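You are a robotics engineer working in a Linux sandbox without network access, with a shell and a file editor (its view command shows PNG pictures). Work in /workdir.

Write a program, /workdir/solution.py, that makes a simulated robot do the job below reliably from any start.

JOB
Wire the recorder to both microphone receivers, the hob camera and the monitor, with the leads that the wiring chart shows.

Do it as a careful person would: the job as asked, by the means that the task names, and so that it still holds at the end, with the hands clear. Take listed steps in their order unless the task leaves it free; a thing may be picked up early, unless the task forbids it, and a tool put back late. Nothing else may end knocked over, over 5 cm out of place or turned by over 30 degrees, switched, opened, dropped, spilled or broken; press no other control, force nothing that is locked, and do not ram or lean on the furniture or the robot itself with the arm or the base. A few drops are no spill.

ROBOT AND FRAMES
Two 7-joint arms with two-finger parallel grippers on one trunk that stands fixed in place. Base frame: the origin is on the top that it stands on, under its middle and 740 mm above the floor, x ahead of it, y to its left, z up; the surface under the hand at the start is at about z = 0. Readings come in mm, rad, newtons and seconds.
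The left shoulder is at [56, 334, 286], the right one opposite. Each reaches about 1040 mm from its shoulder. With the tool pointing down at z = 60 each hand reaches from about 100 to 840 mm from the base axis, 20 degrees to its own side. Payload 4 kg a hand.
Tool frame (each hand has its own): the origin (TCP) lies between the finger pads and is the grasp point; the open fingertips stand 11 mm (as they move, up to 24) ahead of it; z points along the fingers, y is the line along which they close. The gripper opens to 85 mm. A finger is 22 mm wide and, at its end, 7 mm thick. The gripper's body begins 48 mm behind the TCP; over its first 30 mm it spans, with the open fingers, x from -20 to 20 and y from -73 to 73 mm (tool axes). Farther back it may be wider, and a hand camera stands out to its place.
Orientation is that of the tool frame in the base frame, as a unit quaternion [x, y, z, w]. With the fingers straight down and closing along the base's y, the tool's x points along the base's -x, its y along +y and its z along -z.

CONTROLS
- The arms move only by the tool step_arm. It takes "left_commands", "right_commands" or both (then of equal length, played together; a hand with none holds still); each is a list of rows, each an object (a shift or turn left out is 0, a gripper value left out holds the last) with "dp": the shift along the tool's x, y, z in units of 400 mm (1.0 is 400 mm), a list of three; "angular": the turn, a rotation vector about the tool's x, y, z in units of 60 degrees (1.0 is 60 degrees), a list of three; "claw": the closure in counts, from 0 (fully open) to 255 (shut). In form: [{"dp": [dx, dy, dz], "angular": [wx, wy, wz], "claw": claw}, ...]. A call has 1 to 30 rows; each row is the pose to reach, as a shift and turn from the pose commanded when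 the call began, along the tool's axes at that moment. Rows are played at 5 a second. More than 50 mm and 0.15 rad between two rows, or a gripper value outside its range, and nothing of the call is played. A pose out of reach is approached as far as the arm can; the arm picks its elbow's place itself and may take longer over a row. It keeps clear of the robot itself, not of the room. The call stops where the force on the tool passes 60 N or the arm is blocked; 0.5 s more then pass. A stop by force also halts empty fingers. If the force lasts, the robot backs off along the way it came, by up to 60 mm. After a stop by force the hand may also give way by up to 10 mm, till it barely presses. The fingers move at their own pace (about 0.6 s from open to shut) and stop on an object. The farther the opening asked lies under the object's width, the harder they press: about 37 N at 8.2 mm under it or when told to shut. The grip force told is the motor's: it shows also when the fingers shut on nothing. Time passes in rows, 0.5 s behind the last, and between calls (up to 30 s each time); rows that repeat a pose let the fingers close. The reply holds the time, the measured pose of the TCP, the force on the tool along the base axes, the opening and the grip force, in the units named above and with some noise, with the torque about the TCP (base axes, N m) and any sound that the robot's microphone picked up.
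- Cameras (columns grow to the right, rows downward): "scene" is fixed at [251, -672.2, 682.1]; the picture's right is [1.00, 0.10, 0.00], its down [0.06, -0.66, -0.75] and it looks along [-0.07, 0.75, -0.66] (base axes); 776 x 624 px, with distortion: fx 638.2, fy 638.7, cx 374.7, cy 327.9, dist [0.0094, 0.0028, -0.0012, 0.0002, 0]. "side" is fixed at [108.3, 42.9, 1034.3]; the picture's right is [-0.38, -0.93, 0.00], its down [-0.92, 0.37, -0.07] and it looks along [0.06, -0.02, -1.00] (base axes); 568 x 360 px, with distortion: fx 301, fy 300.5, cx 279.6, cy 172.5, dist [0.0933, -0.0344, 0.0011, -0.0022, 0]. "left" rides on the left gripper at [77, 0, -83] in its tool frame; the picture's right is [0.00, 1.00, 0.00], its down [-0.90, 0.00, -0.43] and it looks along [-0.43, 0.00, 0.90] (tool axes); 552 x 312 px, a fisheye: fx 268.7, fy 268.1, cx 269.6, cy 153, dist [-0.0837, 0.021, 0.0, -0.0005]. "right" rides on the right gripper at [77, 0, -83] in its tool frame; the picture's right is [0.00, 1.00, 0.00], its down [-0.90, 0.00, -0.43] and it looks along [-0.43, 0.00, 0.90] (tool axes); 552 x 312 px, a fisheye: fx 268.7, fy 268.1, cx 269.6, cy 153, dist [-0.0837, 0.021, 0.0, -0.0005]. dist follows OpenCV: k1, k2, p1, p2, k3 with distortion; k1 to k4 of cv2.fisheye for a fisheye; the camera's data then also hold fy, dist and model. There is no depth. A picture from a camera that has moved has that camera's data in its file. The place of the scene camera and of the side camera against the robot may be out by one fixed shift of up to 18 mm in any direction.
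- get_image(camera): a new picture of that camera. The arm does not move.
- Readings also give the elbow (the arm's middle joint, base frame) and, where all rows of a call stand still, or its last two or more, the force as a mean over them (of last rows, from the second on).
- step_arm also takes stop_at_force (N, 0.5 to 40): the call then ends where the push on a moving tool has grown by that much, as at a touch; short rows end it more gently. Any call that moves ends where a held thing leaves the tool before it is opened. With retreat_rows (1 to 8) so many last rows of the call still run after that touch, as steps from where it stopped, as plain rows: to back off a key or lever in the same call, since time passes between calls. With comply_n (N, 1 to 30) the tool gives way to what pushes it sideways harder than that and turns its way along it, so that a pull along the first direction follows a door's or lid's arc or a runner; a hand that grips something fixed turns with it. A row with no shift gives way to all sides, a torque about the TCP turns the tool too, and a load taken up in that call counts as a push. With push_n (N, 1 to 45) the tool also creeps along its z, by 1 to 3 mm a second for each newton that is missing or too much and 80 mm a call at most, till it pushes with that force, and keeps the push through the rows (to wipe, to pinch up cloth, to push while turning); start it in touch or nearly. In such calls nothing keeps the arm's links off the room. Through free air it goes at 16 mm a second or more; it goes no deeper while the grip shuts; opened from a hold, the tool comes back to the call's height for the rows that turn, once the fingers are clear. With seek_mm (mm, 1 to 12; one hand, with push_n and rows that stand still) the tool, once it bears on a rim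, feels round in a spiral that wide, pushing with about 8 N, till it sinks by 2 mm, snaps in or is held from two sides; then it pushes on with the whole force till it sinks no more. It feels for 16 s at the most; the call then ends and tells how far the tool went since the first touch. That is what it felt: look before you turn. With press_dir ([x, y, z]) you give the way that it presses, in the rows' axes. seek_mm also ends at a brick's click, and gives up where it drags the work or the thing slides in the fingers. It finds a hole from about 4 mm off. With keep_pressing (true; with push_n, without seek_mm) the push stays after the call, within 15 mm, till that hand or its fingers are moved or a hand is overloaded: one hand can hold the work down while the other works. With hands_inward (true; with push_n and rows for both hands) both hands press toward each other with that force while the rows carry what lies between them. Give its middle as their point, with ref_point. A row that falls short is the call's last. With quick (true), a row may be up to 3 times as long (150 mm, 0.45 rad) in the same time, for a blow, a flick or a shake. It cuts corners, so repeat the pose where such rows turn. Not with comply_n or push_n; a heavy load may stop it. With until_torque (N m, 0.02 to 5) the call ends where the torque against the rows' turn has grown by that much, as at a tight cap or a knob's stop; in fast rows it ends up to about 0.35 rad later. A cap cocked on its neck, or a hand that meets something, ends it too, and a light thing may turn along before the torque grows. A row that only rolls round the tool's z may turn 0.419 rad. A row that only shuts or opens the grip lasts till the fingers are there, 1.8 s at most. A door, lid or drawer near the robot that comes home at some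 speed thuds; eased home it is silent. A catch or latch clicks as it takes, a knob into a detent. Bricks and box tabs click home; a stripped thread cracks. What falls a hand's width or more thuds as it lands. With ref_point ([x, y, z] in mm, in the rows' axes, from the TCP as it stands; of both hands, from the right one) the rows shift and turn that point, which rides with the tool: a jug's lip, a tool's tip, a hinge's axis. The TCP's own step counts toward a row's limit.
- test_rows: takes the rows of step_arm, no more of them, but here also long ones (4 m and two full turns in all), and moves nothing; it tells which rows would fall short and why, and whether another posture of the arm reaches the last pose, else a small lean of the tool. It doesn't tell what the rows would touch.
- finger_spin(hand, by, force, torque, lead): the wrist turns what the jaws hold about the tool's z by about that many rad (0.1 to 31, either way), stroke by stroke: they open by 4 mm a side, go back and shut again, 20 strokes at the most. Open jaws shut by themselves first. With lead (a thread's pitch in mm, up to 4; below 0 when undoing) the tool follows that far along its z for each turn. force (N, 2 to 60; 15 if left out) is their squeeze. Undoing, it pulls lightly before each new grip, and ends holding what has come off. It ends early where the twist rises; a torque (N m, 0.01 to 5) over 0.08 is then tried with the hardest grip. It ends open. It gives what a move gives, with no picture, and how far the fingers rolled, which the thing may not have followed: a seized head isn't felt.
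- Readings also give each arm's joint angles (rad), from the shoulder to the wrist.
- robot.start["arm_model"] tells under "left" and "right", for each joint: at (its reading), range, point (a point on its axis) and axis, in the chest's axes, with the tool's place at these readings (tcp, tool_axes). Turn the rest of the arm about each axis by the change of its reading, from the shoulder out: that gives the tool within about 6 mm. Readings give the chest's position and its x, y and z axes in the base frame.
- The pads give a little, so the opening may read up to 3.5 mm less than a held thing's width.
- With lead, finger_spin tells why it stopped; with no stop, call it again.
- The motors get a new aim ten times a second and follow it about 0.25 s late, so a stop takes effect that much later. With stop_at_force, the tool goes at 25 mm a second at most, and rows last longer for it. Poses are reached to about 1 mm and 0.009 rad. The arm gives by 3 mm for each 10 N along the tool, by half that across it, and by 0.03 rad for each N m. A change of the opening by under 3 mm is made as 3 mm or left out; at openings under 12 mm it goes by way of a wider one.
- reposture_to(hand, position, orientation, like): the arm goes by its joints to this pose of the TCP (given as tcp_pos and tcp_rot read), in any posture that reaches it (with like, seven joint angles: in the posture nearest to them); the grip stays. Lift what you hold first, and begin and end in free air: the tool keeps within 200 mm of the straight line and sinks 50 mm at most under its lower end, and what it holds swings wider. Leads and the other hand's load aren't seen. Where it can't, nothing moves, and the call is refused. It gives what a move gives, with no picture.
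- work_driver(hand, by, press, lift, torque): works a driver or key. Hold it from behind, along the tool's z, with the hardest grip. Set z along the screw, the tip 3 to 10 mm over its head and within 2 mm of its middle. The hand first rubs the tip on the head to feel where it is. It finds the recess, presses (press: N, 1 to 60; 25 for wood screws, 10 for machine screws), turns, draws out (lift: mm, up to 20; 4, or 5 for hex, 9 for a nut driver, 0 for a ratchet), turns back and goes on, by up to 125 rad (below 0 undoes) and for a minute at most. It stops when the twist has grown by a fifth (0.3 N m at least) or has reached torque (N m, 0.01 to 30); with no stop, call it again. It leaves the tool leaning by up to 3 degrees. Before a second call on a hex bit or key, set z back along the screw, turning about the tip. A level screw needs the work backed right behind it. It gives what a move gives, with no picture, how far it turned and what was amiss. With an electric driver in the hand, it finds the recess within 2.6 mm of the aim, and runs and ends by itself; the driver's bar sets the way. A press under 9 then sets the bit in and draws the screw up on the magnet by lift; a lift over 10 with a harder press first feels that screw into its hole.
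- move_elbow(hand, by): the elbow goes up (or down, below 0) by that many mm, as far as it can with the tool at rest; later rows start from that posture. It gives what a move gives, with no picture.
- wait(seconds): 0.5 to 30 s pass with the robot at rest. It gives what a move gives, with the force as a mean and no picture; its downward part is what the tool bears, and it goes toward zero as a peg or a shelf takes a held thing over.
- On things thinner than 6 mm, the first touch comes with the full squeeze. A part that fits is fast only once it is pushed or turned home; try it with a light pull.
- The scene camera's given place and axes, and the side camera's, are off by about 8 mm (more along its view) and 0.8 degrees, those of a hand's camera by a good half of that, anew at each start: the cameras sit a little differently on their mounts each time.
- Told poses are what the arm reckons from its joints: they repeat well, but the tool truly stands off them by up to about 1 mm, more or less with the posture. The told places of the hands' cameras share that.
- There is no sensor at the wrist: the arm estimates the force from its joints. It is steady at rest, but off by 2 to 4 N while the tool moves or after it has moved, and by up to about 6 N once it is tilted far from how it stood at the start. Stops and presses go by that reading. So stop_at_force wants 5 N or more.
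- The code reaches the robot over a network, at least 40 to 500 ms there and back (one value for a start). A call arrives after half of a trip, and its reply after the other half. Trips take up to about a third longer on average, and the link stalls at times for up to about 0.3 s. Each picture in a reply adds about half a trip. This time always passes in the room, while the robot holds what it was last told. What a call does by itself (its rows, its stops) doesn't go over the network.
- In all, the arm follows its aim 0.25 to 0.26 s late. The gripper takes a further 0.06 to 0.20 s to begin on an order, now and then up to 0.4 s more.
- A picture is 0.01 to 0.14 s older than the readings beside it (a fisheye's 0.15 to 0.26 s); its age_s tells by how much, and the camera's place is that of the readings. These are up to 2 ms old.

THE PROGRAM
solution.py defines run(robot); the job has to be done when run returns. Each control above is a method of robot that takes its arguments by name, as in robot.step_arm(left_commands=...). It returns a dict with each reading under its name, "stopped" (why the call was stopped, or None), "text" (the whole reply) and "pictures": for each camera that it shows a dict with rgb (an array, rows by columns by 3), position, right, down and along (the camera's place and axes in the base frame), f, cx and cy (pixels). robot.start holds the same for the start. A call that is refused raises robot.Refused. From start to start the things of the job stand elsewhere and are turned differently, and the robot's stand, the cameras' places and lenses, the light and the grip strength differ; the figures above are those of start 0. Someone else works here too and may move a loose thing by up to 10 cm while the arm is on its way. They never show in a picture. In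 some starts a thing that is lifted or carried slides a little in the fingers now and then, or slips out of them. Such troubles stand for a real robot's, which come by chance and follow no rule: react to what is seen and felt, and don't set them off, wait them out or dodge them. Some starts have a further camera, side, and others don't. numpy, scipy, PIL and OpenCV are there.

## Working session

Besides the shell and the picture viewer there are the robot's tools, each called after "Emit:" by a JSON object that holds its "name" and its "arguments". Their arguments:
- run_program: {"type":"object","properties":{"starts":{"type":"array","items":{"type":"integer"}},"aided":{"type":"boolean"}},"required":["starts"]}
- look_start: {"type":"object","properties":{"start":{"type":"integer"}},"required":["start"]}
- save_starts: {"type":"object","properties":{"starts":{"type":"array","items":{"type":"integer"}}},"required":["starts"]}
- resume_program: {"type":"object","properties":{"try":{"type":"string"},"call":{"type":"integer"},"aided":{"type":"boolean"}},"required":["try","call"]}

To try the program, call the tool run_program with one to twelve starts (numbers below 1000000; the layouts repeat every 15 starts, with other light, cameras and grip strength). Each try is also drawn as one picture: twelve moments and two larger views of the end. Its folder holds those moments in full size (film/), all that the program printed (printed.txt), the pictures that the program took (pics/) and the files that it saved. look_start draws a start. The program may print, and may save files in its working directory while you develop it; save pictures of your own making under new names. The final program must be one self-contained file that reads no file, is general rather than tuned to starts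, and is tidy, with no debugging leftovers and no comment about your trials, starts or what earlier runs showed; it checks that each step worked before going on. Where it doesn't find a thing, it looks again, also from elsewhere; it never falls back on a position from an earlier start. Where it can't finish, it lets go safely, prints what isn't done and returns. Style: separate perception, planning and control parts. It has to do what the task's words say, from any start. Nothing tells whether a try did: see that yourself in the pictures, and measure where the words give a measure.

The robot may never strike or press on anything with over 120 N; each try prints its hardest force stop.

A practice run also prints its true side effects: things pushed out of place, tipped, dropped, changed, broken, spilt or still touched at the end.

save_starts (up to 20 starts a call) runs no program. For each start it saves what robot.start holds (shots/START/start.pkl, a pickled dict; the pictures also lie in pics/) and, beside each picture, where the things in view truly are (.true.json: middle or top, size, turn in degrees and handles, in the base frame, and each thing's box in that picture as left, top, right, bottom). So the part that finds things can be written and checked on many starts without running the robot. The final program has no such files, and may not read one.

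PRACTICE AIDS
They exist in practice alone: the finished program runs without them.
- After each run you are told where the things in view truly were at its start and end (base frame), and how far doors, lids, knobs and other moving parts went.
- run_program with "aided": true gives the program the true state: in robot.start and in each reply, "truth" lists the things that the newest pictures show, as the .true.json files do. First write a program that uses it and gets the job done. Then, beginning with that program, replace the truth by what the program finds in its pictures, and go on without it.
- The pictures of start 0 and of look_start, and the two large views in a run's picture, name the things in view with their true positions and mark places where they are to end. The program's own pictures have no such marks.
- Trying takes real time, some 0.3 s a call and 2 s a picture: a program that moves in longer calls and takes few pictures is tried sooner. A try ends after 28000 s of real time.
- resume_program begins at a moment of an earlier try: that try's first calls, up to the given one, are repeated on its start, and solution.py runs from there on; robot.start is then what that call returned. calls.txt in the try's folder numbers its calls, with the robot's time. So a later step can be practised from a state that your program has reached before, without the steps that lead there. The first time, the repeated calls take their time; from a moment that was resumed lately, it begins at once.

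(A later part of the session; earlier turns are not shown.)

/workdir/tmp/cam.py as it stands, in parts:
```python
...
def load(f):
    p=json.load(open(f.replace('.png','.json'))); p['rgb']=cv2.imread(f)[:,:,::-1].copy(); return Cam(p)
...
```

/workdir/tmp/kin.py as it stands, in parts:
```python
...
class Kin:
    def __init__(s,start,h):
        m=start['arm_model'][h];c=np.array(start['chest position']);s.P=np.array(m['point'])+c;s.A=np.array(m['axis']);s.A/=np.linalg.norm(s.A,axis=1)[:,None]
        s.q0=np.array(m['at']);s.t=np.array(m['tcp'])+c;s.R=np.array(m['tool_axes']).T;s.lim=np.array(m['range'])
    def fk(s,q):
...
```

View /workdir/tmp/v.png

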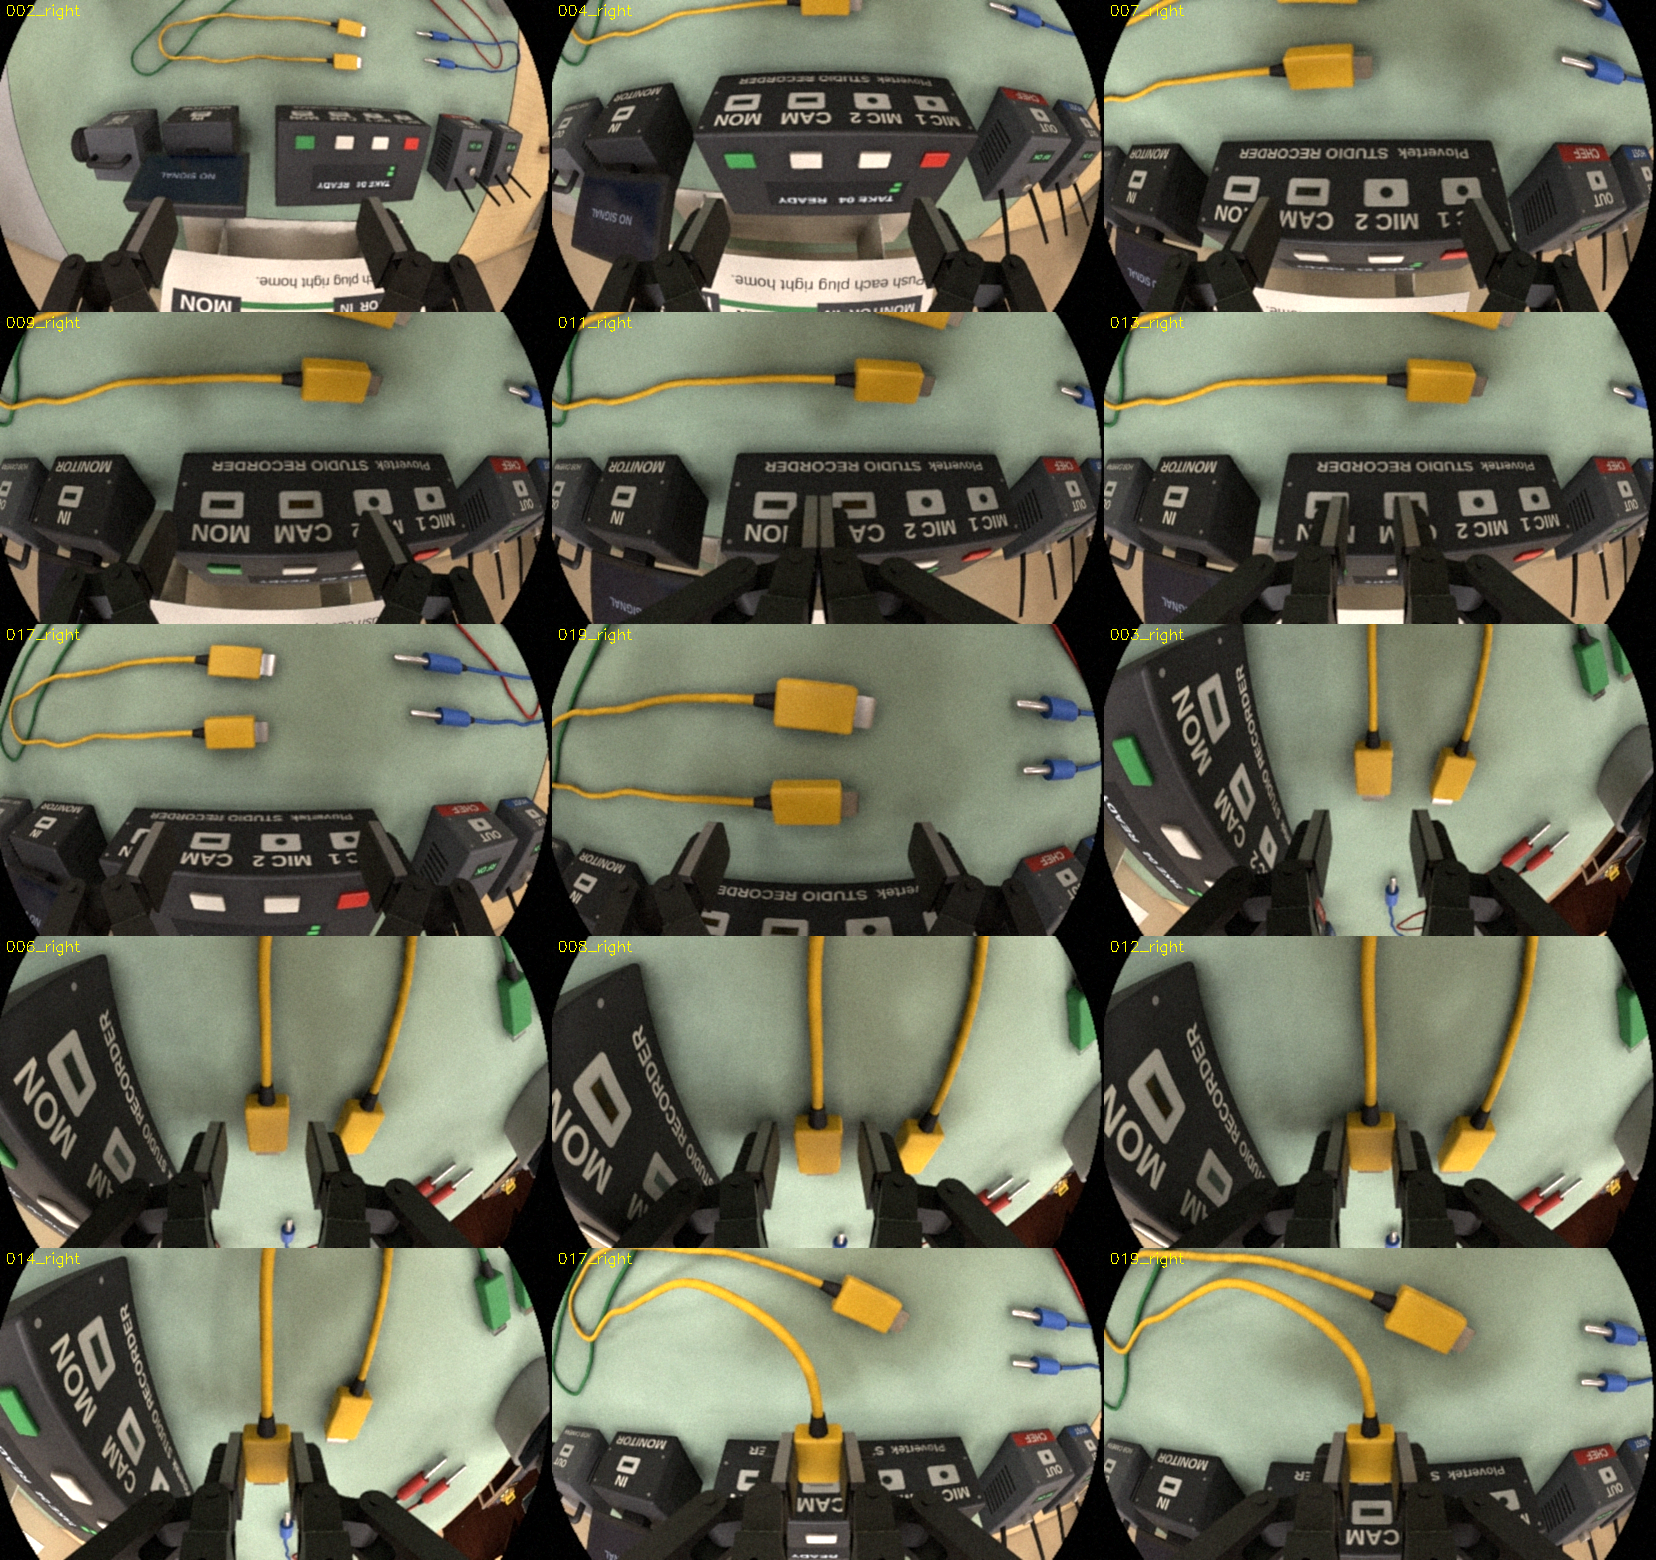

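```bash
cd /workdir; python - <<'E'
import json,glob,pickle,numpy as np
for s in list(range(15))+[20,30]:
    st=pickle.load(open(f'shots/{s}/start.pkl','rb'))
    ch=None
    for f in glob.glob(f'shots/{s}/pics/*.true.json'):
        for t in json.load(open(f))['things']:
            if 'chart' in t['name']: ch=t
    print(s,st['left_tcp_pos'],st['right_tcp_pos'],st['left_joint angles'][6],st['right_joint angles'][6],ch and (ch['centre'][:2],ch['yaw']),list(st['pictures']), st['arm_model']['left']['point'][0])
E
cat runs/005_start0/printed.txt | tail -20; head -30 runs/005_start0/calls.txt | cut -c1-200
```

```text
0 [396.7, 230.7, 340.2] [418.2, -191.3, 376.2] 2.299 2.58 ([614.0, -50.0], -94.0) ['scene', 'right', 'left', 'side'] [60.0, 330.0, -128.3]
1 [398.1, 229.8, 294.1] [430.1, -160.6, 344.2] 2.025 2.477 ([632.0, -51.0], -89.0) ['scene', 'right', 'left', 'side'] [60.0, 330.0, -128.3]
2 [423.8, 178.5, 328.2] [441.5, -128.7, 279.8] 2.635 2.429 ([607.0, 3.0], -85.0) ['scene', 'right', 'left', 'side'] [60.0, 330.0, -128.3]
3 [403.9, 220.0, 366.6] [445.5, -114.0, 284.1] 2.789 2.416 ([615.0, 15.0], -108.0) ['scene', 'right', 'left', 'side'] [60.0, 330.0, -128.3]
4 [330.2, 179.8, 376.1] [494.2, -227.1, 302.1] 2.639 2.436 ([619.0, 113.0], -91.0) ['scene', 'right', 'left', 'side'] [60.0, 330.0, -128.3]
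5 [446.5, 485.6, 374.3] [372.6, 52.2, 326.0] -2.414 2.267 ([605.0, 251.0], -72.0) ['scene', 'right', 'left', 'side'] [60.0, 330.0, -128.3]
6 [447.2, 628.9, 312.6] [372.2, 54.3, 334.3] -2.325 2.274 ([594.0, 253.0], -101.0) ['scene', 'right', 'left', 'side'] [60.0, 330.0, -128.3]
7 [425.3, 174.7, 309.9] [444.6, -116.5, 312.8] 2.557 2.412 ([605.0, 46.0], -83.0) ['scene', 'right', 'left', 'side'] [60.0, 330.0, -128.3]
8 [61.8, 675.6, 362.0] [374.4, 35.2, 322.1] -1.566 2.286 ([604.0, 220.0], -96.0) ['scene', 'right', 'left', 'side'] [60.0, 330.0, -128.3]
9 [422.8, 179.6, 335.6] [418.8, -190.6, 349.7] 2.597 2.569 ([622.0, 41.0], -87.0) ['scene', 'right', 'left', 'side'] [60.0, 330.0, -128.3]
10 [415.6, 196.7, 372.4] [361.2, -105.4, 359.0] 2.365 2.428 ([604.0, 39.0], -85.0) ['scene', 'right', 'left', 'side'] [60.0, 330.0, -128.3]
11 [393.9, 464.6, 342.8] [451.7, 83.4, 317.3] -2.702 2.337 ([602.0, 415.0], -93.0) ['scene', 'right', 'left', 'side'] [60.0, 330.0, -128.3]
12 [401.0, 225.6, 288.0] [439.7, -135.1, 285.8] 2.431 2.436 ([604.0, 53.0], -95.0) ['scene', 'right', 'left', 'side'] [60.0, 330.0, -128.3]
13 [401.8, 223.1, 327.1] [504.6, -199.4, 280.1] 2.768 2.475 ([575.0, -31.0], -90.0) ['scene', 'right', 'left', 'side'] [60.0, 330.0, -128.3]
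14 [459.7, 289.0, 335.4] [430.9, -160.3, 322.4] 2.69 2.484 ([618.0, 26.0], -88.0) ['scene', 'right', 'left', 'side'] [60.0, 330.0, -128.3]
20 [400.6, 553.1, 355.1] [376.5, 1.5, 322.1] -2.436 2.346 ([605.0, 251.0], -72.0) ['scene', 'right', 'left', 'side'] [60.0, 330.0, -128.3]
30 [400.3, 226.6, 365.1] [432.7, -154.8, 326.0] 2.749 2.491 ([613.0, -50.0], -94.0) ['scene', 'right', 'left', 'side'] [60.0, 330.0, -128.3]
-> [254.   4. 150.] 1 2.6  [252.9, 4.3, 149.4] F [0.1, 1.1, 2.2] w 38.4 0.0 
-> [254.   0.  70.] 2 4.9  [255.2, -0.1, 70.0] F [-0.3, 0.9, 3.5] w 38.4 0.1 
-> [254.    -4.08  38.55] 4 6.2  [254.4, -4.2, 39.0] F [0.5, 0.3, 1.7] w 38.4 0.1 
-> [254.    -4.08  21.55] 6 8.1 stopped in row 2 (right hand): the force on the tool changed by as much as was asked; the commanded pose now lies on the row's line, as far along as the tool got [253.9, -3.9, 24.7] F [-1.0, 1.4, 3.6] w 38.4 0.0 {'stopped in row 2 (right hand)': "the force on the tool changed by as much as was asked; the commanded pose now lies on the row's line, as far along as the tool got"}
-> [253.9  -3.9  26.2] 8 9.3  [254.6, -3.6, 25.7] F [-0.2, 1.7, 2.9] w 38.4 0.0 
-> [253.9  -3.9  26.2] 9 10.4  [254.0, -3.7, 26.4] F [0.2, 2.4, 1.9] w 21.1 36.8 
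-> [253.9  -3.9  59.7] 11 11.8  [253.4, -4.0, 60.0] F [-1.1, 1.2, 2.7] w 21.1 37.8 
-> [250.  -10.   85.2] 13 15.5  [250.0, -10.7, 85.0] F [-0.1, 0.9, 2.0] w 20.9 36.8 
-> [250.  -10.   60.2] 15 16.8  [250.8, -9.7, 60.1] F [-0.1, -1.4, 2.2] w 20.9 36.6 
-> [278.  -10.   60.2] 19 18.6  [277.4, -9.8, 59.9] F [-0.2, -0.3, 1.7] w 20.9 37.6 
-> [310.  -10.   60.2] 21 20.2 stopped in row 1 (right hand): the force on the tool changed by as much as was asked; the commanded pose now lies on the row's line, as far along as the tool got [286.4, -9.3, 61.8] F [-0.4, 0.1, 3.5] w 20.9 37.1 {'stopped in row 1 (right hand)': "the force on the tool changed by as much as was asked; the commanded pose now lies on the row's line, as far along as the tool got"}
23 28.9 stopped in row 10 (right hand): it sank and bears again, or is held from two sides; the commanded pose is now the measured one [295.4, -8.6, 64.1] F [-1.4, 0.7, 2.0] w 20.9 36.6 {'the right tool went since the first touch': [8.1, 0.4, 2.5], 'heard': 'snap', 'stopped in row 10 (right hand)': 'it sank and bears again, or is held from two sides; the commanded pose is now the measured one'}
26 30.6  [295.4, -8.6, 64.1] F [-1.6, 0.5, 2.0] w 20.9 37.4 
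-> [295.4  -8.6  64.1] 27 31.6  [295.6, -8.7, 63.8] F [-0.1, 1.0, 2.3] w 38.8 0.0 
-> [295.4  -8.6 124.1] 29 33.1  [295.9, -8.8, 124.9] F [-0.8, -0.2, 2.6] w 38.8 0.1 
1 2.6 s step_arm
2 4.9 s step_arm
3 5.1 s get_image
4 6.2 s step_arm
5 6.4 s get_image
6 8.1 s step_arm
7 8.2 s get_image
8 9.3 s step_arm
9 10.4 s step_arm
10 10.6 s get_image
11 11.8 s step_arm
12 12.0 s get_image
13 15.5 s step_arm
14 15.7 s get_image
15 16.8 s step_arm
16 17.0 s get_image
17 17.2 s get_image
18 17.4 s get_image
19 18.6 s step_arm
20 18.8 s get_image
21 20.2 s step_arm
22 20.4 s get_image
23 28.9 s step_arm
24 29.1 s get_image
25 29.3 s get_image
26 30.6 s wait
27 31.6 s step_arm
28 31.8 s get_image
29 33.1 s step_arm
30 33.3 s get_image
```

```bash
mkdir -p /workdir/src; cd /workdir/src
cat > 1_geometry.py <<'E'
"""Wires the recorder to both microphone receivers, the hob camera and the monitor.

Parts, in order: knowledge of the equipment, geometry, perception, planning, control, the job.
Lengths are in mm, angles in rad, and poses are 4 x 4 matrices in the base frame.
"""
import copy
import itertools
from dataclasses import dataclass, field

import cv2
import numpy as np
from scipy import ndimage, optimize
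from scipy.sparse import csgraph
from scipy.spatial.transform import Rotation

rad = np.radians
SIDES = ("left", "right")


class Setback(Exception):
    """A step did not work out."""


# ======================================================================================
# The equipment
# ======================================================================================

@dataclass(frozen=True)
class PlugShape:
    """A kind of plug. Its frame lies in the middle of its body, with x toward the tip."""
    name: str
    width: float
    height: float
    tip_length: float
    tip_width: float
    round: bool


JACK = PlugShape("jack", 15, 15, 30, 6.4, True)
VIDEO = PlugShape("video", 21, 12, 9, 14, False)
BODY_HALF = 17          # half the length of a plug's body
RELIEF = 10             # length of the black sleeve behind the body
CABLE_RADIUS = 2.3
SOCKET_HEIGHT = 43
SOCKET_PITCH = 48       # on the recorder
PLATE = (26.5, 18.5)    # the light plate round a socket

RECORDER_SOCKETS = (("MIC 1", JACK), ("MIC 2", JACK), ("CAM", VIDEO), ("MON", VIDEO))
CHART_ROWS = (("CHEF", "MIC 1"), ("HOST", "MIC 2"), ("CAMERA", "CAM"), ("MONITOR", "MON"))

# Boxes round the devices: depth from, depth to, half width, top; measured from their sockets.
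DEVICE_BOXES = {
    "recorder": ((0, 130, 104, 76), (22, 130, 104, 84)),
    "CHEF": ((0, 120, 44, 79), (15, 120, 44, 97), (70, 140, 60, 160)),
    "HOST": ((0, 120, 44, 79), (15, 120, 44, 97), (70, 140, 60, 160)),
    "CAMERA": ((0, 110, 47, 91), (22, 60, 47, 123), (5, 90, 85, 75)),
    "MONITOR": ((0, 90, 46, 81), (26, 90, 68, 125), (36, 90, 68, 176)),
}

# Colours as (log red/green, log blue/green) against a neutral ground.
COLOURS = {"red": (1.25, 0.05), "blue": (-0.35, 0.7), "yellow": (0.33, -1.2), "green": (-0.6, -0.42)}


# ======================================================================================
# Geometry
# ======================================================================================

def unit(vectors):
    return vectors / np.linalg.norm(vectors, axis=-1, keepdims=True)


def wrap(angle):
    return (angle + np.pi) % (2 * np.pi) - np.pi


def grid(*ranges):
    """Every combination of the values, as one flat array for each range."""
    return [values.ravel() for values in np.meshgrid(*ranges, indexing="ij")]


def frame(position, axes):
    pose = np.eye(4)
    pose[:3, :3], pose[:3, 3] = axes, position
    return pose


def shift(x=0.0, y=0.0, z=0.0):
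    """Poses that only shift; like those of turn, the arguments may be arrays."""
    offset = np.stack(np.broadcast_arrays(x, y, z), axis=-1)
    poses = np.tile(np.eye(4), offset.shape[:-1] + (1, 1))
    poses[..., :3, 3] = offset
    return poses


def turn(axis, angle):
    i, j = {"x": (1, 2), "y": (2, 0), "z": (0, 1)}[axis]
    poses = np.tile(np.eye(4), np.shape(angle) + (1, 1))
    poses[..., i, i] = poses[..., j, j] = np.cos(angle)
    poses[..., j, i] = np.sin(angle)
    poses[..., i, j] = -np.sin(angle)
    return poses


def pointing_down(heading, tilt):
    """The tool's turn with its camera behind it and its fingers tilted toward the heading."""
    return turn("z", heading) @ turn("y", np.pi - tilt)


def inverse(poses):
    return np.linalg.inv(poses)


def place(poses, points):
    """Points (..., n, 3) given in the frames of the poses, in the base frame."""
    return np.asarray(points, float) @ np.swapaxes(poses[..., :3, :3], -1, -2) + poses[..., None, :3, 3]


def heading_of(poses):
    return np.arctan2(poses[..., 1, 0], poses[..., 0, 0])


def small_move(values):
    """The pose for a shift and a rotation vector."""
    return frame(values[:3], Rotation.from_rotvec(values[3:]).as_matrix())


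def separation(first, second):
    """The distance and the angle between two poses."""
    step = inverse(first) @ second
    return np.linalg.norm(step[:3, 3]), Rotation.from_matrix(step[:3, :3]).magnitude()


def blend(first, second, share):
    """The pose that lies the given share of the way between two poses."""
    step = inverse(first) @ second
    spin = Rotation.from_matrix(step[:3, :3]).as_rotvec()
    return first @ small_move(share * np.r_[step[:3, 3], spin])

E
cat > 3a_arm.py <<'E'

# ======================================================================================
# Planning: the arms and the room
# ======================================================================================

FINGERTIP = 23.5        # ahead of the TCP, at the openings used here
FINGER_HALF = 11
CAMERA_ON_TOOL = shift(77, 0, -83) @ turn("y", -rad(25.5)) @ turn("z", np.pi / 2)


def hand_balls(opening):
    """Balls (x, y, z, radius) that fill the hand, in the tool frame; the fingertips come first."""
    half = opening / 2
    finger = [(7.5, half + 3.5, 20, 3.6), (0, half + 3.5, 20, 3.6), (7.5, half + 3.7, 13, 3.8),
              (6.5, half + 5, 4, 5), (5, half + 10, -12, 9), (4, half + 21, -27, 11),
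              (5, half + 28, -50, 12), (5, half / 2 + 44, -72, 14), (0, 12, -45, 20), (0, 15, -80, 28)]
    balls = [(sx * x, sy * y, z, r) for x, y, z, r in finger for sx in ((1, -1) if x else (1,)) for sy in (1, -1)]
    balls += [(0, 0, -112, 40), (83, 0, -97, 27), (52, 0, -108, 18), (-42, 0, -120, 20)]
    balls += [(62, y, -160, 23) for y in (-28, 0, 28)] + [(0, 0, z, 47) for z in range(-150, -311, -40)]
    return np.array(balls, float)


FINGERTIP_BALLS = 10


class ArmModel:
    """Kinematics of one arm. Every method takes whole arrays of postures or poses."""
    LINK_RADIUS = 50

    def __init__(self, start, side):
        told = start["arm_model"][side]
        chest = np.array(start["chest position"], float)
        self.side = side
        self.limits = np.array(told["range"], float)
        self._set_axes(np.array(told["point"]) + chest, unit(np.array(told["axis"], float)))
        straight = self.links(-np.array(told["at"], float))
        self._set_axes(*self._joints(straight))
        self.tool = straight[-1] @ frame(told["tcp"] + chest, np.array(told["tool_axes"]).T)
        self.base, self.shoulder, self.elbow, self.wrist = self.points[[0, 1, 3, 5]]
        self.upper_arm = np.linalg.norm(self.elbow - self.shoulder)
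        self.forearm = np.linalg.norm(self.wrist - self.elbow)
        self.wrist_on_tool = place(inverse(self.tool), [self.wrist])

    def _set_axes(self, points, axes):
        self.points, self.axes = points, axes
        self.twists = np.zeros((7, 4, 4))
        self.twists[:, :3, :3] = np.cross(np.eye(3), axes[:, None])
        self.twists[:, :3, 3] = np.cross(points, axes)

    def _joints(self, links):
        return place(links, self.points[:, None])[..., 0, :], (links[..., :3, :3] @ self.axes[..., None])[..., 0]

    def links(self, postures):
        angles = postures[..., None, None]
        links = np.eye(4) + np.sin(angles) * self.twists + (1 - np.cos(angles)) * (self.twists @ self.twists)
        for joint in range(1, 7):
            links[..., joint, :, :] = links[..., joint - 1, :, :] @ links[..., joint, :, :]
        return links

    def pose(self, postures):
        return self.links(postures)[..., 6, :, :] @ self.tool

    def link_points(self, postures):
        """Points along the upper arm (the first seven) and the forearm."""
        joints = self._joints(self.links(postures))[0]
        return np.concatenate([np.linspace(joints[..., 1, :], joints[..., 3, :], 7, axis=-2),
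                               np.linspace(joints[..., 3, :], joints[..., 5, :], 6, axis=-2)[..., 1:, :]], axis=-2)

    def joint_margin(self, postures):
        """How far the nearest joint is from its limit; the elbow's bend can't be shared, so needs less."""
        room = np.minimum(postures - self.limits[:, 0], self.limits[:, 1] - postures)
        return (room + np.array([0, 0, 0, 0.13, 0, 0, 0])).min(axis=-1)

    def in_reach(self, poses):
        stretch = np.linalg.norm(place(poses, self.wrist_on_tool)[..., 0, :] - self.shoulder, axis=-1)
        return (stretch > 0.335 * (self.upper_arm + self.forearm)) & (stretch < 0.99 * (self.upper_arm + self.forearm))

    def settle(self, postures, poses, rounds=2):
        """The postures that reach the poses with the least joint motion, and whether they do."""
        for _ in range(rounds):
            links = self.links(postures)
            now = links[..., 6, :, :] @ self.tool
            points, axes = self._joints(links)
            error = np.concatenate([(poses[..., :3, 3] - now[..., :3, 3]) / 1000,
                                    np.cross(now[..., :3, :3], poses[..., :3, :3], axis=-2).sum(axis=-1) / 2], axis=-1)
            effect = np.concatenate([np.cross(axes, now[..., None, :3, 3] - points) / 1000, axes], axis=-1)
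            pull = np.linalg.solve(np.swapaxes(effect, -1, -2) @ effect + 1e-5 * np.eye(6), error[..., None])
            step = (effect @ pull)[..., 0]
            postures = postures + np.clip(step, -0.5, 0.5)
        return postures, np.abs(step).max(axis=-1) < 0.08

    def follow(self, postures, paths):
        """The postures along paths (n, m, 4, 4) as the arm would take them, and whether it gets through."""
        steps, sound = [], True
        for index in range(paths.shape[1]):
            postures, reached = self.settle(postures, paths[:, index])
            steps.append(postures)
            sound = sound & reached
        return np.stack(steps, axis=1), sound

    def postures_for(self, poses, swivels):
        """All postures for poses (n, 4, 4) with the elbow swivelled from its highest place.

        Gives the number of the pose, the swivel and the posture for each one that is in range.
        """
        index, swivel, shoulder_way, wrist_way = grid(np.arange(len(poses)), swivels, (1, -1), (1, -1))
        poses = poses[index]
        reach = place(poses, self.wrist_on_tool)[:, 0] - self.shoulder
        stretch = np.linalg.norm(reach, axis=1, keepdims=True)
        along = reach / stretch
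        across = unit(np.cross([0, 0, 1], along))
        outward = np.cos(swivel)[:, None] * np.cross(along, across) + np.sin(swivel)[:, None] * across
        cosine = np.clip((self.upper_arm ** 2 + stretch ** 2 - self.forearm ** 2)
                         / (2 * self.upper_arm * stretch), -1, 0.999)
        upper = cosine * along + np.sqrt(1 - cosine ** 2) * outward
        fore = unit(reach - self.upper_arm * upper)
        hinge = unit(np.cross(upper, fore))
        upper_axes, fore_axes = (np.stack([np.cross(hinge, link), hinge, link], axis=-1) for link in (upper, fore))
        hand_axes = np.swapaxes(fore_axes, 1, 2) @ poses[:, :3, :3] @ self.tool[:3, :3].T
        bend = np.arccos((upper * fore).sum(axis=1))
        angles = np.column_stack([*self._zyz(upper_axes, shoulder_way), bend, *self._zyz(hand_axes, wrist_way)])
        postures, sound = self.settle(angles * np.sign(self.axes.sum(axis=1)), poses, rounds=4)
        postures = wrap(postures)
        sound &= self.joint_margin(postures) > 0.15
        return index[sound], swivel[sound], postures[sound]

    @staticmethod
    def _zyz(axes, way):
        return (np.arctan2(way * axes[:, 1, 2], way * axes[:, 0, 2]), way * np.arccos(np.clip(axes[:, 2, 2], -1, 1)),
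                np.arctan2(way * axes[:, 2, 1], -way * axes[:, 2, 0]))


def block(x, y, top, half_x=0.0, half_y=0.0, radius=0.0, heading=0.0, bottom=-1000.0):
    """An upright obstacle: a rectangle grown by a radius, between two heights."""
    return x, y, top, half_x, half_y, radius, heading, bottom


def block_at(pose, start, end, half_width, top, **more):
    """A block that reaches from start to end along the x axis of a pose."""
    x, y, _ = place(pose, [[(start + end) / 2, 0, 0]])[0]
    return block(x, y, top, (end - start) / 2, half_width, heading=heading_of(pose), **more)


def gap(blocks, centres, radii, most=60.0):
    """The least distance of a set of balls (..., n, 3) from the blocks, counted up to most."""
    least = np.full(centres.shape[:-1], most)
    radii = np.broadcast_to(radii, least.shape)
    x, y, z = np.moveaxis(centres, -1, 0)
    underside = z - radii - most
    for middle_x, middle_y, top, half_x, half_y, radius, heading, bottom in blocks:
        near = underside < top
        dx, dy, height = x[near] - middle_x, y[near] - middle_y, z[near]
        cos, sin = np.cos(heading), np.sin(heading)
        out_x, out_y = np.abs(cos * dx + sin * dy) - half_x, np.abs(cos * dy - sin * dx) - half_y
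        beside = np.maximum(np.hypot(np.maximum(out_x, 0), np.maximum(out_y, 0)) - radius, 0)
        over = np.maximum(np.maximum(height - top, bottom - height), 0)
        least[near] = np.minimum(least[near], np.hypot(beside, over) - radii[near])
    return least.min(axis=-1)


class Room:
    """What stands fixed round the work: the robot's own mast and arms, the devices, the chart."""
    MAST = [block(0, 0, 47, radius=52), block(-23, 0, 115, 93, 30, bottom=86)] + [
        block(-0.2 * max(top - 150, 0), 0, top, radius=32 if top > 100 else 22, bottom=top - 100)
        for top in range(100, 1101, 100)]

    def __init__(self, arms):
        self.arms = arms
        self.devices = [block(640, 0, 180, 350, 2000), block(760, 0, 370, 230, 2000)]
        self.margins = []

    def set_devices(self, sockets):
        """Puts the devices where their sockets were found; all round them counts as occupied."""
        poses = {name: socket.pose for name, socket in sockets.items()}
        poses["recorder"] = blend(poses["MIC 1"], poses["MON"], 0.5)
        self.devices = [block_at(poses[name], *box) for name, boxes in DEVICE_BOXES.items() for box in boxes]
        self.devices += [block_at(poses["recorder"], 140, 900, 2000, 200), block_at(poses["recorder"], 210, 900, 2000, 370)]
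        sideways = [socket.pose[1, 3] for socket in sockets.values()]
        self.margins = [block(0, max(sideways) + 1230, 130, 2000, 1000), block(0, min(sideways) - 1230, 130, 2000, 1000)]

    @staticmethod
    def column(arm):
        x, y, _ = arm.base
        return [block(x, y, 220, radius=50), block(x, y, 350, radius=62, bottom=220)]

    def fixed(self):
        return self.MAST + self.devices + self.margins + [part for arm in self.arms.values() for part in self.column(arm)]

    def arm_blocks(self, side, posture):
        """An arm that stands still, as an obstacle to the other."""
        arm = self.arms[side]
        points = np.concatenate([arm.link_points(posture), place(arm.pose(posture), shift(z=[-230, -150, -70, -20])[:, :3, 3])])
        radii = [55] * (len(points) - 4) + [80] * 4
        return [block(x, y, z + r, radius=r, bottom=z - r) for (x, y, z), r in zip(points, radii)]

    def link_gap(self, side, postures, others):
        """How far the arm's links keep from the room, from other blocks, and from its own hand and column."""
        arm = self.arms[side]
        points = arm.link_points(postures)
        foreign = self.MAST + self.devices + self.margins + others + self.column(self.arms[opposite(side)])
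        balls = hand_balls(40)[-24:]
        hand = place(arm.pose(postures), balls[:, :3])
        own = np.linalg.norm(hand[..., None, :] - points[..., None, :5, :], axis=-1) - balls[:, 3:] - arm.LINK_RADIUS
        return np.minimum.reduce([gap(foreign, points, arm.LINK_RADIUS), own.min(axis=(-1, -2)),
                                  gap(self.column(arm), points[..., 6:, :], arm.LINK_RADIUS),
                                  points[..., 2].min(axis=-1) - 150])


def opposite(side):
    return SIDES[1 - SIDES.index(side)]


class Router:
    """Finds postures for the empty hand and ways between them, well above the things on the table."""
    FLOOR = 62
    CLEARANCE = 12

    def __init__(self, room):
        self.room = room
        self.random = np.random.default_rng(0)

    def clearance(self, side, postures, others):
        balls = hand_balls(50)
        hand = place(self.room.arms[side].pose(postures), balls[:, :3])
        return np.minimum.reduce([gap(self.room.fixed() + others, hand, balls[:, 3]),
                                  (hand[..., 2] - balls[:, 3]).min(axis=-1) - self.FLOOR + self.CLEARANCE,
                                  self.room.link_gap(side, postures, others)])

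    def best_posture(self, side, now, poses, costs, others):
        """The cheapest free posture for any of the poses, with its cost; the way there counts too."""
        arm = self.room.arms[side]
        reachable = arm.in_reach(poses)
        index, swivel, postures = arm.postures_for(poses[reachable], rad([0, -25, 25, -50, 50]))
        costs = costs[reachable][index] + 0.5 * np.abs(swivel) + travel_cost(now, postures)
        for chunk in np.array_split(np.argsort(costs), len(costs) // 100 + 1):
            free = chunk[self.clearance(side, postures[chunk], others) > 2 * self.CLEARANCE]
            if len(free):
                return costs[free[0]], postures[free[0]]
        return np.inf, None

    def route(self, side, start, goal, others):
        """Postures to pass through, on straight lines in joint space, ending with the goal."""
        limits = self.room.arms[side].limits
        at_ends = self.clearance(side, np.array([start, goal]), others)

        def is_free(first, second):
            way = np.linspace(first, second, int(np.abs(second - first).max() / 0.03) + 2)
            from_ends = np.abs(way[:, None] - [start, goal]).max(axis=2)
            needed = np.minimum((at_ends - 1 + 20 * from_ends).min(axis=1), 2 * self.CLEARANCE)
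            return (self.clearance(side, way, others) > needed).all()

        if is_free(start, goal):
            return [goal]
        for spread in (0.25, 0.5, 0.9, 1.4):
            nodes = start + self.random.uniform(-0.2, 1.2, (400, 1)).clip(0, 1) * (goal - start)
            nodes = np.clip(nodes + self.random.normal(0, spread, nodes.shape), limits[:, 0] + 0.1, limits[:, 1] - 0.1)
            nodes = np.vstack([start, goal, nodes[self.clearance(side, nodes, others) > 3 * self.CLEARANCE][:120]])
            way = self._search(nodes, is_free)
            if way:
                return way
        raise Setback(f"no free way for the {side} arm")

    @staticmethod
    def _search(nodes, is_free):
        """The shortest free way from node 0 to node 1; an edge is checked only once it is on a shortest way."""
        lengths = np.linalg.norm(nodes[:, None] - nodes, axis=2) ** 1.3 + 0.6
        checked = set()
        for _ in range(250):
            previous = csgraph.dijkstra(lengths, indices=0, return_predecessors=True)[1]
            way = [1]
            while way[0] > 0:
                way.insert(0, previous[way[0]])
            if way[0] < 0:
                return None
            for edge in zip(way, way[1:]):
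                if edge not in checked and not is_free(*nodes[list(edge)]):
                    lengths[edge] = lengths[edge[::-1]] = np.inf
                    break
                checked.add(edge)
            else:
                return list(nodes[way[1:]])
        return None


def travel_cost(now, postures):
    return 0.25 * np.abs(postures - now).max(axis=-1) + 0.05 * np.abs(postures - now).sum(axis=-1)

E
cat > /workdir/tmp/t1.py <<'E'
import pickle,time,sys
exec(open('/workdir/src/1_geometry.py').read()+open('/workdir/src/3a_arm.py').read())
np.set_printoptions(precision=2,suppress=True,linewidth=160)
st=pickle.load(open('/workdir/shots/5/start.pkl','rb'))
arms={s:ArmModel(st,s) for s in SIDES}
for s,a in arms.items():
    q=np.array(st[s+'_joint angles']); print(a.pose(q)[:3,3],st[s+'_tcp_pos']); print(a.points,a.axes.round(1),a.tool)
    P=shift(250,200 if s=='left' else -100,60)@pointing_down(rad(np.array([0,60.])),rad(10))
    t=time.time(); i,sw,Q=a.postures_for(P,rad([0,25])); print(time.time()-t); print(np.c_[i,sw,Q, np.abs(a.pose(Q)-P[i]).max(axis=(1,2))])
p=st['pictures']['left']; T=frame(st['left_tcp_pos'],Rotation.from_quat(st['left_tcp_rot']).as_matrix())
print(inverse(T)@frame(p['position'],np.array([p['right'],p['down'],p['along']]).T)); print(CAMERA_ON_TOOL)
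E
python /workdir/tmp/t1.py
```

```text
[446.2  485.71 374.73] [446.5, 485.6, 374.3]
[[  59.8   330.1   157.7 ]
 [  59.84  335.49  286.  ]
 [  59.83  341.86  496.38]
 [  59.82  335.53  706.77]
 [  59.83  329.18  915.15]
 [  59.85  329.04 1021.1 ]
 [  59.86  328.88 1188.5 ]] [[ 0.  0. -1.]
 [ 0.  1. -0.]
 [-0.  0.  1.]
 [ 0.  1. -0.]
 [ 0.  0.  1.]
 [ 0.  1. -0.]
 [ 0.  0.  1.]] [[  -1.     -0.      0.     59.87]
 [   0.     -1.      0.    328.86]
 [   0.      0.      1.   1330.61]
 [   0.      0.      0.      1.  ]]
0.0011761188507080078
[[ 1.    0.    0.83  0.41  0.01  2.5   0.54  0.32  0.76  0.  ]
 [ 1.    0.    0.83  0.41  0.01  2.5  -2.6  -0.32 -2.39  0.  ]
 [ 1.    0.44  0.2   0.58 -0.84  2.48  1.1   0.66  0.1   0.  ]]
[373.09  51.69 326.71] [372.6, 52.2, 326.0]
[[  59.8  -329.9   157.7 ]
 [  59.77 -335.3   286.  ]
 [  59.83 -341.65  496.39]
 [  59.8  -335.26  706.81]
 [  59.82 -328.94  915.23]
 [  59.79 -328.7  1021.16]
 [  59.8  -328.65 1188.56]] [[ 0.  0.  1.]
 [-0.  1.  0.]
 [-0.  0. -1.]
 [-0.  1.  0.]
 [ 0.  0. -1.]
 [-0.  1.  0.]
 [-0.  0. -1.]] [[  -1.     -0.      0.     59.76]
 [   0.     -1.     -0.   -328.67]
 [   0.     -0.      1.   1330.66]
 [   0.      0.      0.      1.  ]]
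0.0009007453918457031
[[ 0.    0.    1.04  0.44  0.01  2.42  0.65  0.24  1.48  0.  ]
 [ 0.    0.    1.04  0.44  0.01  2.42 -2.49 -0.24 -1.66  0.  ]
 [ 0.    0.44  1.65  0.55  0.84  2.44  2.21 -0.33 -0.03  0.  ]
 [ 0.    0.44 -1.57 -0.56 -2.31  2.4   2.22 -0.35  0.02  0.  ]
 [ 1.    0.    0.82  0.42 -0.02  2.48 -0.4   0.07 -2.53  0.  ]
 [ 1.    0.    0.83  0.42 -0.02  2.48  2.74 -0.07  0.61  0.  ]
 [ 1.    0.44  1.48  0.53  0.87  2.51 -1.39  0.46 -1.49  0.  ]
 [ 1.    0.44  1.48  0.53  0.87  2.5   1.76 -0.46  1.65  0.  ]
 [ 1.    0.44 -1.73 -0.55 -2.26  2.47 -1.34  0.5  -1.47  0.  ]
 [ 1.    0.44 -1.73 -0.55 -2.26  2.46  1.8  -0.5   1.67  0.  ]]
[[  0.    -0.9   -0.43  77.74]
 [  1.    -0.     0.    -0.12]
 [ -0.    -0.43   0.9  -81.96]
 [  0.     0.     0.     1.  ]]
[[  0.    -0.9   -0.43  77.  ]
 [  1.     0.     0.     0.  ]
 [  0.    -0.43   0.9  -83.  ]
 [  0.     0.     0.     1.  ]]
```

```bash
cd /workdir/src
cat > 4_control.py <<'E'

# ======================================================================================
# Control
# ======================================================================================

class Link:
    """The line to the robot, with its latest readings."""

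    def __init__(self, robot):
        self.robot = robot
        self.reading = robot.start

    def ask(self, name, **arguments):
        try:
            return getattr(self.robot, name)(**arguments)
        except self.robot.Refused as refusal:
            raise Setback(f"{name} was refused: {refusal}") from refusal

    def act(self, name, **arguments):
        self.reading = self.ask(name, **arguments)
        return self.reading


class Hand:
    """One arm with its gripper and camera."""
    CLAW_COUNTS = ((0, 22, 38.4, 85.3), (255, 190, 140, 0))

    def __init__(self, link, side):
        self.link = link
        self.side = side
        self.mount = np.eye(4)      # where the camera truly sits, from where it is told to

    def _read(self, name):
        return np.array(self.link.reading[f"{self.side}_{name}"], float)

    @property
    def pose(self):
        return frame(self._read("tcp_pos"), Rotation.from_quat(self._read("tcp_rot")).as_matrix())

    @property
    def posture(self):
        return self._read("joint angles")

    @property
    def width(self):
        return float(self._read("width"))

    @property
    def force(self):
        return self._read("wrist_force")

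    def picture(self):
        return Picture(self.link.ask("get_image", camera=self.side)["pictures"][self.side], self.side, self.mount)

    def _rows(self, poses, stride):
        """Rows of step_arm that pass through the poses, at most stride mm apart."""
        origin, rows = inverse(self.pose), []
        for last, pose in zip([self.pose, *poses], poses):
            distance, angle = separation(last, pose)
            count = max(1, int(np.ceil(max(distance / stride, angle / 0.12))))
            for share in np.arange(1, count + 1) / count:
                step = origin @ blend(last, pose, share)
                spin = Rotation.from_matrix(step[:3, :3]).as_rotvec()
                rows.append({"dp": (step[:3, 3] / 400).tolist(), "angular": (spin / rad(60)).tolist()})
        return rows

    def _step(self, rows, **options):
        return self.link.act("step_arm", **{f"{self.side}_commands": rows}, **options)

    def can_glide(self, poses):
        rows = self._rows(poses, np.inf)[:30]
        return "fall short" not in self.link.ask("test_rows", **{f"{self.side}_commands": rows})["text"]

    def glide(self, poses, stride=35):
        """Moves the tool through the poses on straight lines and makes sure that it arrived."""
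        poses = list(poses)
        while poses:
            count = max(n for n in range(1, len(poses) + 1) if n == 1 or len(self._rows(poses[:n], stride)) < 30)
            rows = self._rows(poses[:count], stride)
            stopped = self._step(rows + rows[-1:])["stopped"]
            distance, angle = separation(self.pose, poses[count - 1])
            if stopped or distance > 5 or angle > 0.06:
                raise Setback(f"the {self.side} hand did not arrive ({stopped or f'{distance:.0f} mm short'})")
            poses = poses[count:]

    def feel(self, pose, force):
        """Moves slowly toward the pose until something pushes back; tells whether it did."""
        return bool(self._step(self._rows([pose], 10), stop_at_force=force)["stopped"])

    def push(self, direction, force, rows, **options):
        """Pushes along a direction of the base frame without following any rows."""
        way = self.pose[:3, :3].T @ direction
        return self._step([{}] * rows, push_n=force, press_dir=way.tolist(), **options)

    def open_to(self, width):
        """Sets the opening; 0 shuts the fingers on whatever is between them."""
        self._step([{"claw": int(round(np.interp(width, *self.CLAW_COUNTS)))}] * 2)

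    def repose(self, arm, way):
        """Goes through the postures by the joints, in stretches short enough to keep to the planned line."""
        for posture in way:
            count = int(np.ceil(np.abs(posture - self.posture).max() / 0.7))
            for like in np.linspace(self.posture, posture, count + 1)[1:]:
                pose = arm.pose(like)
                stopped = self.link.act("reposture_to", hand=self.side, position=pose[:3, 3].tolist(), like=like.tolist(),
                                        orientation=Rotation.from_matrix(pose[:3, :3]).as_quat().tolist())["stopped"]
                if stopped or separation(self.pose, pose)[0] > 15:
                    raise Setback(f"the {self.side} arm did not arrive ({stopped or 'out of reach'})")


class Arms:
    """Moves one arm at a time through free air, with the other parked at its own side."""

    def __init__(self, robot):
        self.link = Link(robot)
        self.hands = {side: Hand(self.link, side) for side in SIDES}
        self.models = {side: ArmModel(robot.start, side) for side in SIDES}
        self.room = Room(self.models)
        self.router = Router(self.room)
        self.parked = set()
        self.park_blocks = {}

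    def rise(self):
        """Lifts both hands off their starting places, up and away from the chart."""
        for hand in self.hands.values():
            x, _, z = hand.pose[:3, 3]
            hand.glide([shift(min(0, 380 - x), 0, max(0, 400 - z)) @ hand.pose], stride=45)

    def _obstacle(self, side):
        return self.room.arm_blocks(side, self.hands[side].posture)

    def _travel(self, side, posture):
        hand = self.hands[side]
        hand.repose(self.models[side], self.router.route(side, hand.posture, posture, self._obstacle(opposite(side))))

    def park(self, side):
        if side in self.parked:
            return
        x, y, _ = self.models[side].base
        forward, heading = grid((0, 120), rad(np.arange(0, 360, 30)))
        poses = shift(x + forward, y + np.sign(y) * 330, 400) @ pointing_down(heading, 0)
        posture = self.router.best_posture(side, self.hands[side].posture, poses, np.zeros(len(poses)),
                                           self._obstacle(opposite(side)))[1]
        if posture is None:
            raise Setback(f"no place to park the {side} arm")
        self._travel(side, posture)
        self.parked.add(side)

    def go(self, side, posture):
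        self.park(opposite(side))
        self.parked.discard(side)
        self._travel(side, posture)
        return self.hands[side]

    def change_cost(self, side):
        return 1.0 if side in self.parked and opposite(side) not in self.parked else 0.0

    def look(self, poses, costs, sides=SIDES):
        """Takes a picture from the best of the tool poses that an arm can reach, or gives None."""
        options = [(*self.router.best_posture(side, self.hands[side].posture, poses, costs + self.change_cost(side), []), side)
                   for side in sides]
        _, posture, side = min(options, key=lambda option: option[0])
        return None if posture is None else self.go(side, posture).picture()

E
cat > 2_perception.py <<'E'

# ======================================================================================
# Perception
# ======================================================================================

class Picture:
    """A picture of a hand camera, with the fisheye's geometry."""

    def __init__(self, shot, side, mount):
        left, _, right = np.linalg.svd(np.array([shot["right"], shot["down"], shot["along"]], float).T)
        self.told = frame(shot["position"], left @ right)
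        self.side = side
        self.mount = mount
        self.rgb = np.asarray(shot["rgb"], np.float32)
        self.focus = np.array([shot["f"], shot.get("fy", shot["f"])], float)
        self.middle = np.array([shot["cx"], shot["cy"]], float)
        self.lens = np.array(shot["dist"][:4], float)
E
cat > 3b_views.py <<'E'

def looking_at(target, heading, tilt, distance):
    """Tool poses that show the target in the part of the picture that the fingers never hide."""
    ahead = (CAMERA_ON_TOOL @ turn("x", rad(10)) @ shift(z=distance))[..., :3, 3]
    return shift(*target) @ pointing_down(heading, tilt) @ shift(*np.moveaxis(-ahead, -1, 0))


def views(target, heading=0, tilt=25, distance=250, any_heading=False):
    """Tool poses for a look at the target, near the one asked for (in degrees), with their costs."""
    more_heading, more_tilt, further = grid(np.arange(-180, 180, 30) if any_heading else (0, -15, 15, -30, 30),
                                            (0, -10, 10, -20), (1, 1.2, 1.45, 1.7))
    poses = looking_at(target, rad(heading + more_heading), rad(tilt + more_tilt), distance * further)
    return poses, np.abs(more_heading) / (200 if any_heading else 12) + np.abs(more_tilt) / 8 + 8 * (further - 1)

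E
cat > /workdir/tmp/survey_exp.py <<'E'

def run(robot):
    arms = Arms(robot)
    oy = 290 if robot.start['right_tcp_pos'][1] > -50 else 0
    arms.rise()
    def L(tag, side, *a, **k):
        p = arms.look(*views(*a, **k), sides=(side,))
        h = arms.hands[side]
        print(tag, side, arms.link.reading['clock'], p and p.told[:3, 3].round(), h.posture)
    L('disc', 'left', (320, 170, 43), 0, 35, 320)
    L('chart', 'left', (600, oy, 200), 0, 65, 450)
    L('disc', 'left', (320, 480, 43), 0, 35, 320)
    L('cal', 'left', (320, 200 + oy, 43), 35, 25, 230)
    L('cal', 'left', (320, 200 + oy, 43), -35, 25, 230)
    L('cal', 'left', (320, 60 + oy, 43), 0, 45, 230)
    L('over', 'left', (190, 200 + oy, 0), 0, 0, 400)
    L('disc', 'right', (320, -170, 43), 0, 35, 320)
    L('cal', 'right', (320, -120 + oy, 43), 35, 25, 230)
    L('cal', 'right', (320, -120 + oy, 43), -35, 25, 230)
    L('cal', 'right', (320, -240 + oy, 43), 0, 45, 230)
    L('over', 'right', (190, -120 + oy, 0), 0, 0, 400)
    L('over', 'right', (190, 0 + oy, 0), 90, 0, 350)
E
cat > /workdir/build.sh <<'E'
#!/bin/bash
# usage: build.sh [extra files appended for development]
cd /workdir; cat src/[1-5]*.py > tmp/main.py; cat tmp/main.py "$@" > solution.py; python -m py_compile solution.py && wc -l solution.py
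E
chmod +x /workdir/build.sh; /workdir/build.sh tmp/survey_exp.py
```

```text
642 solution.py
```

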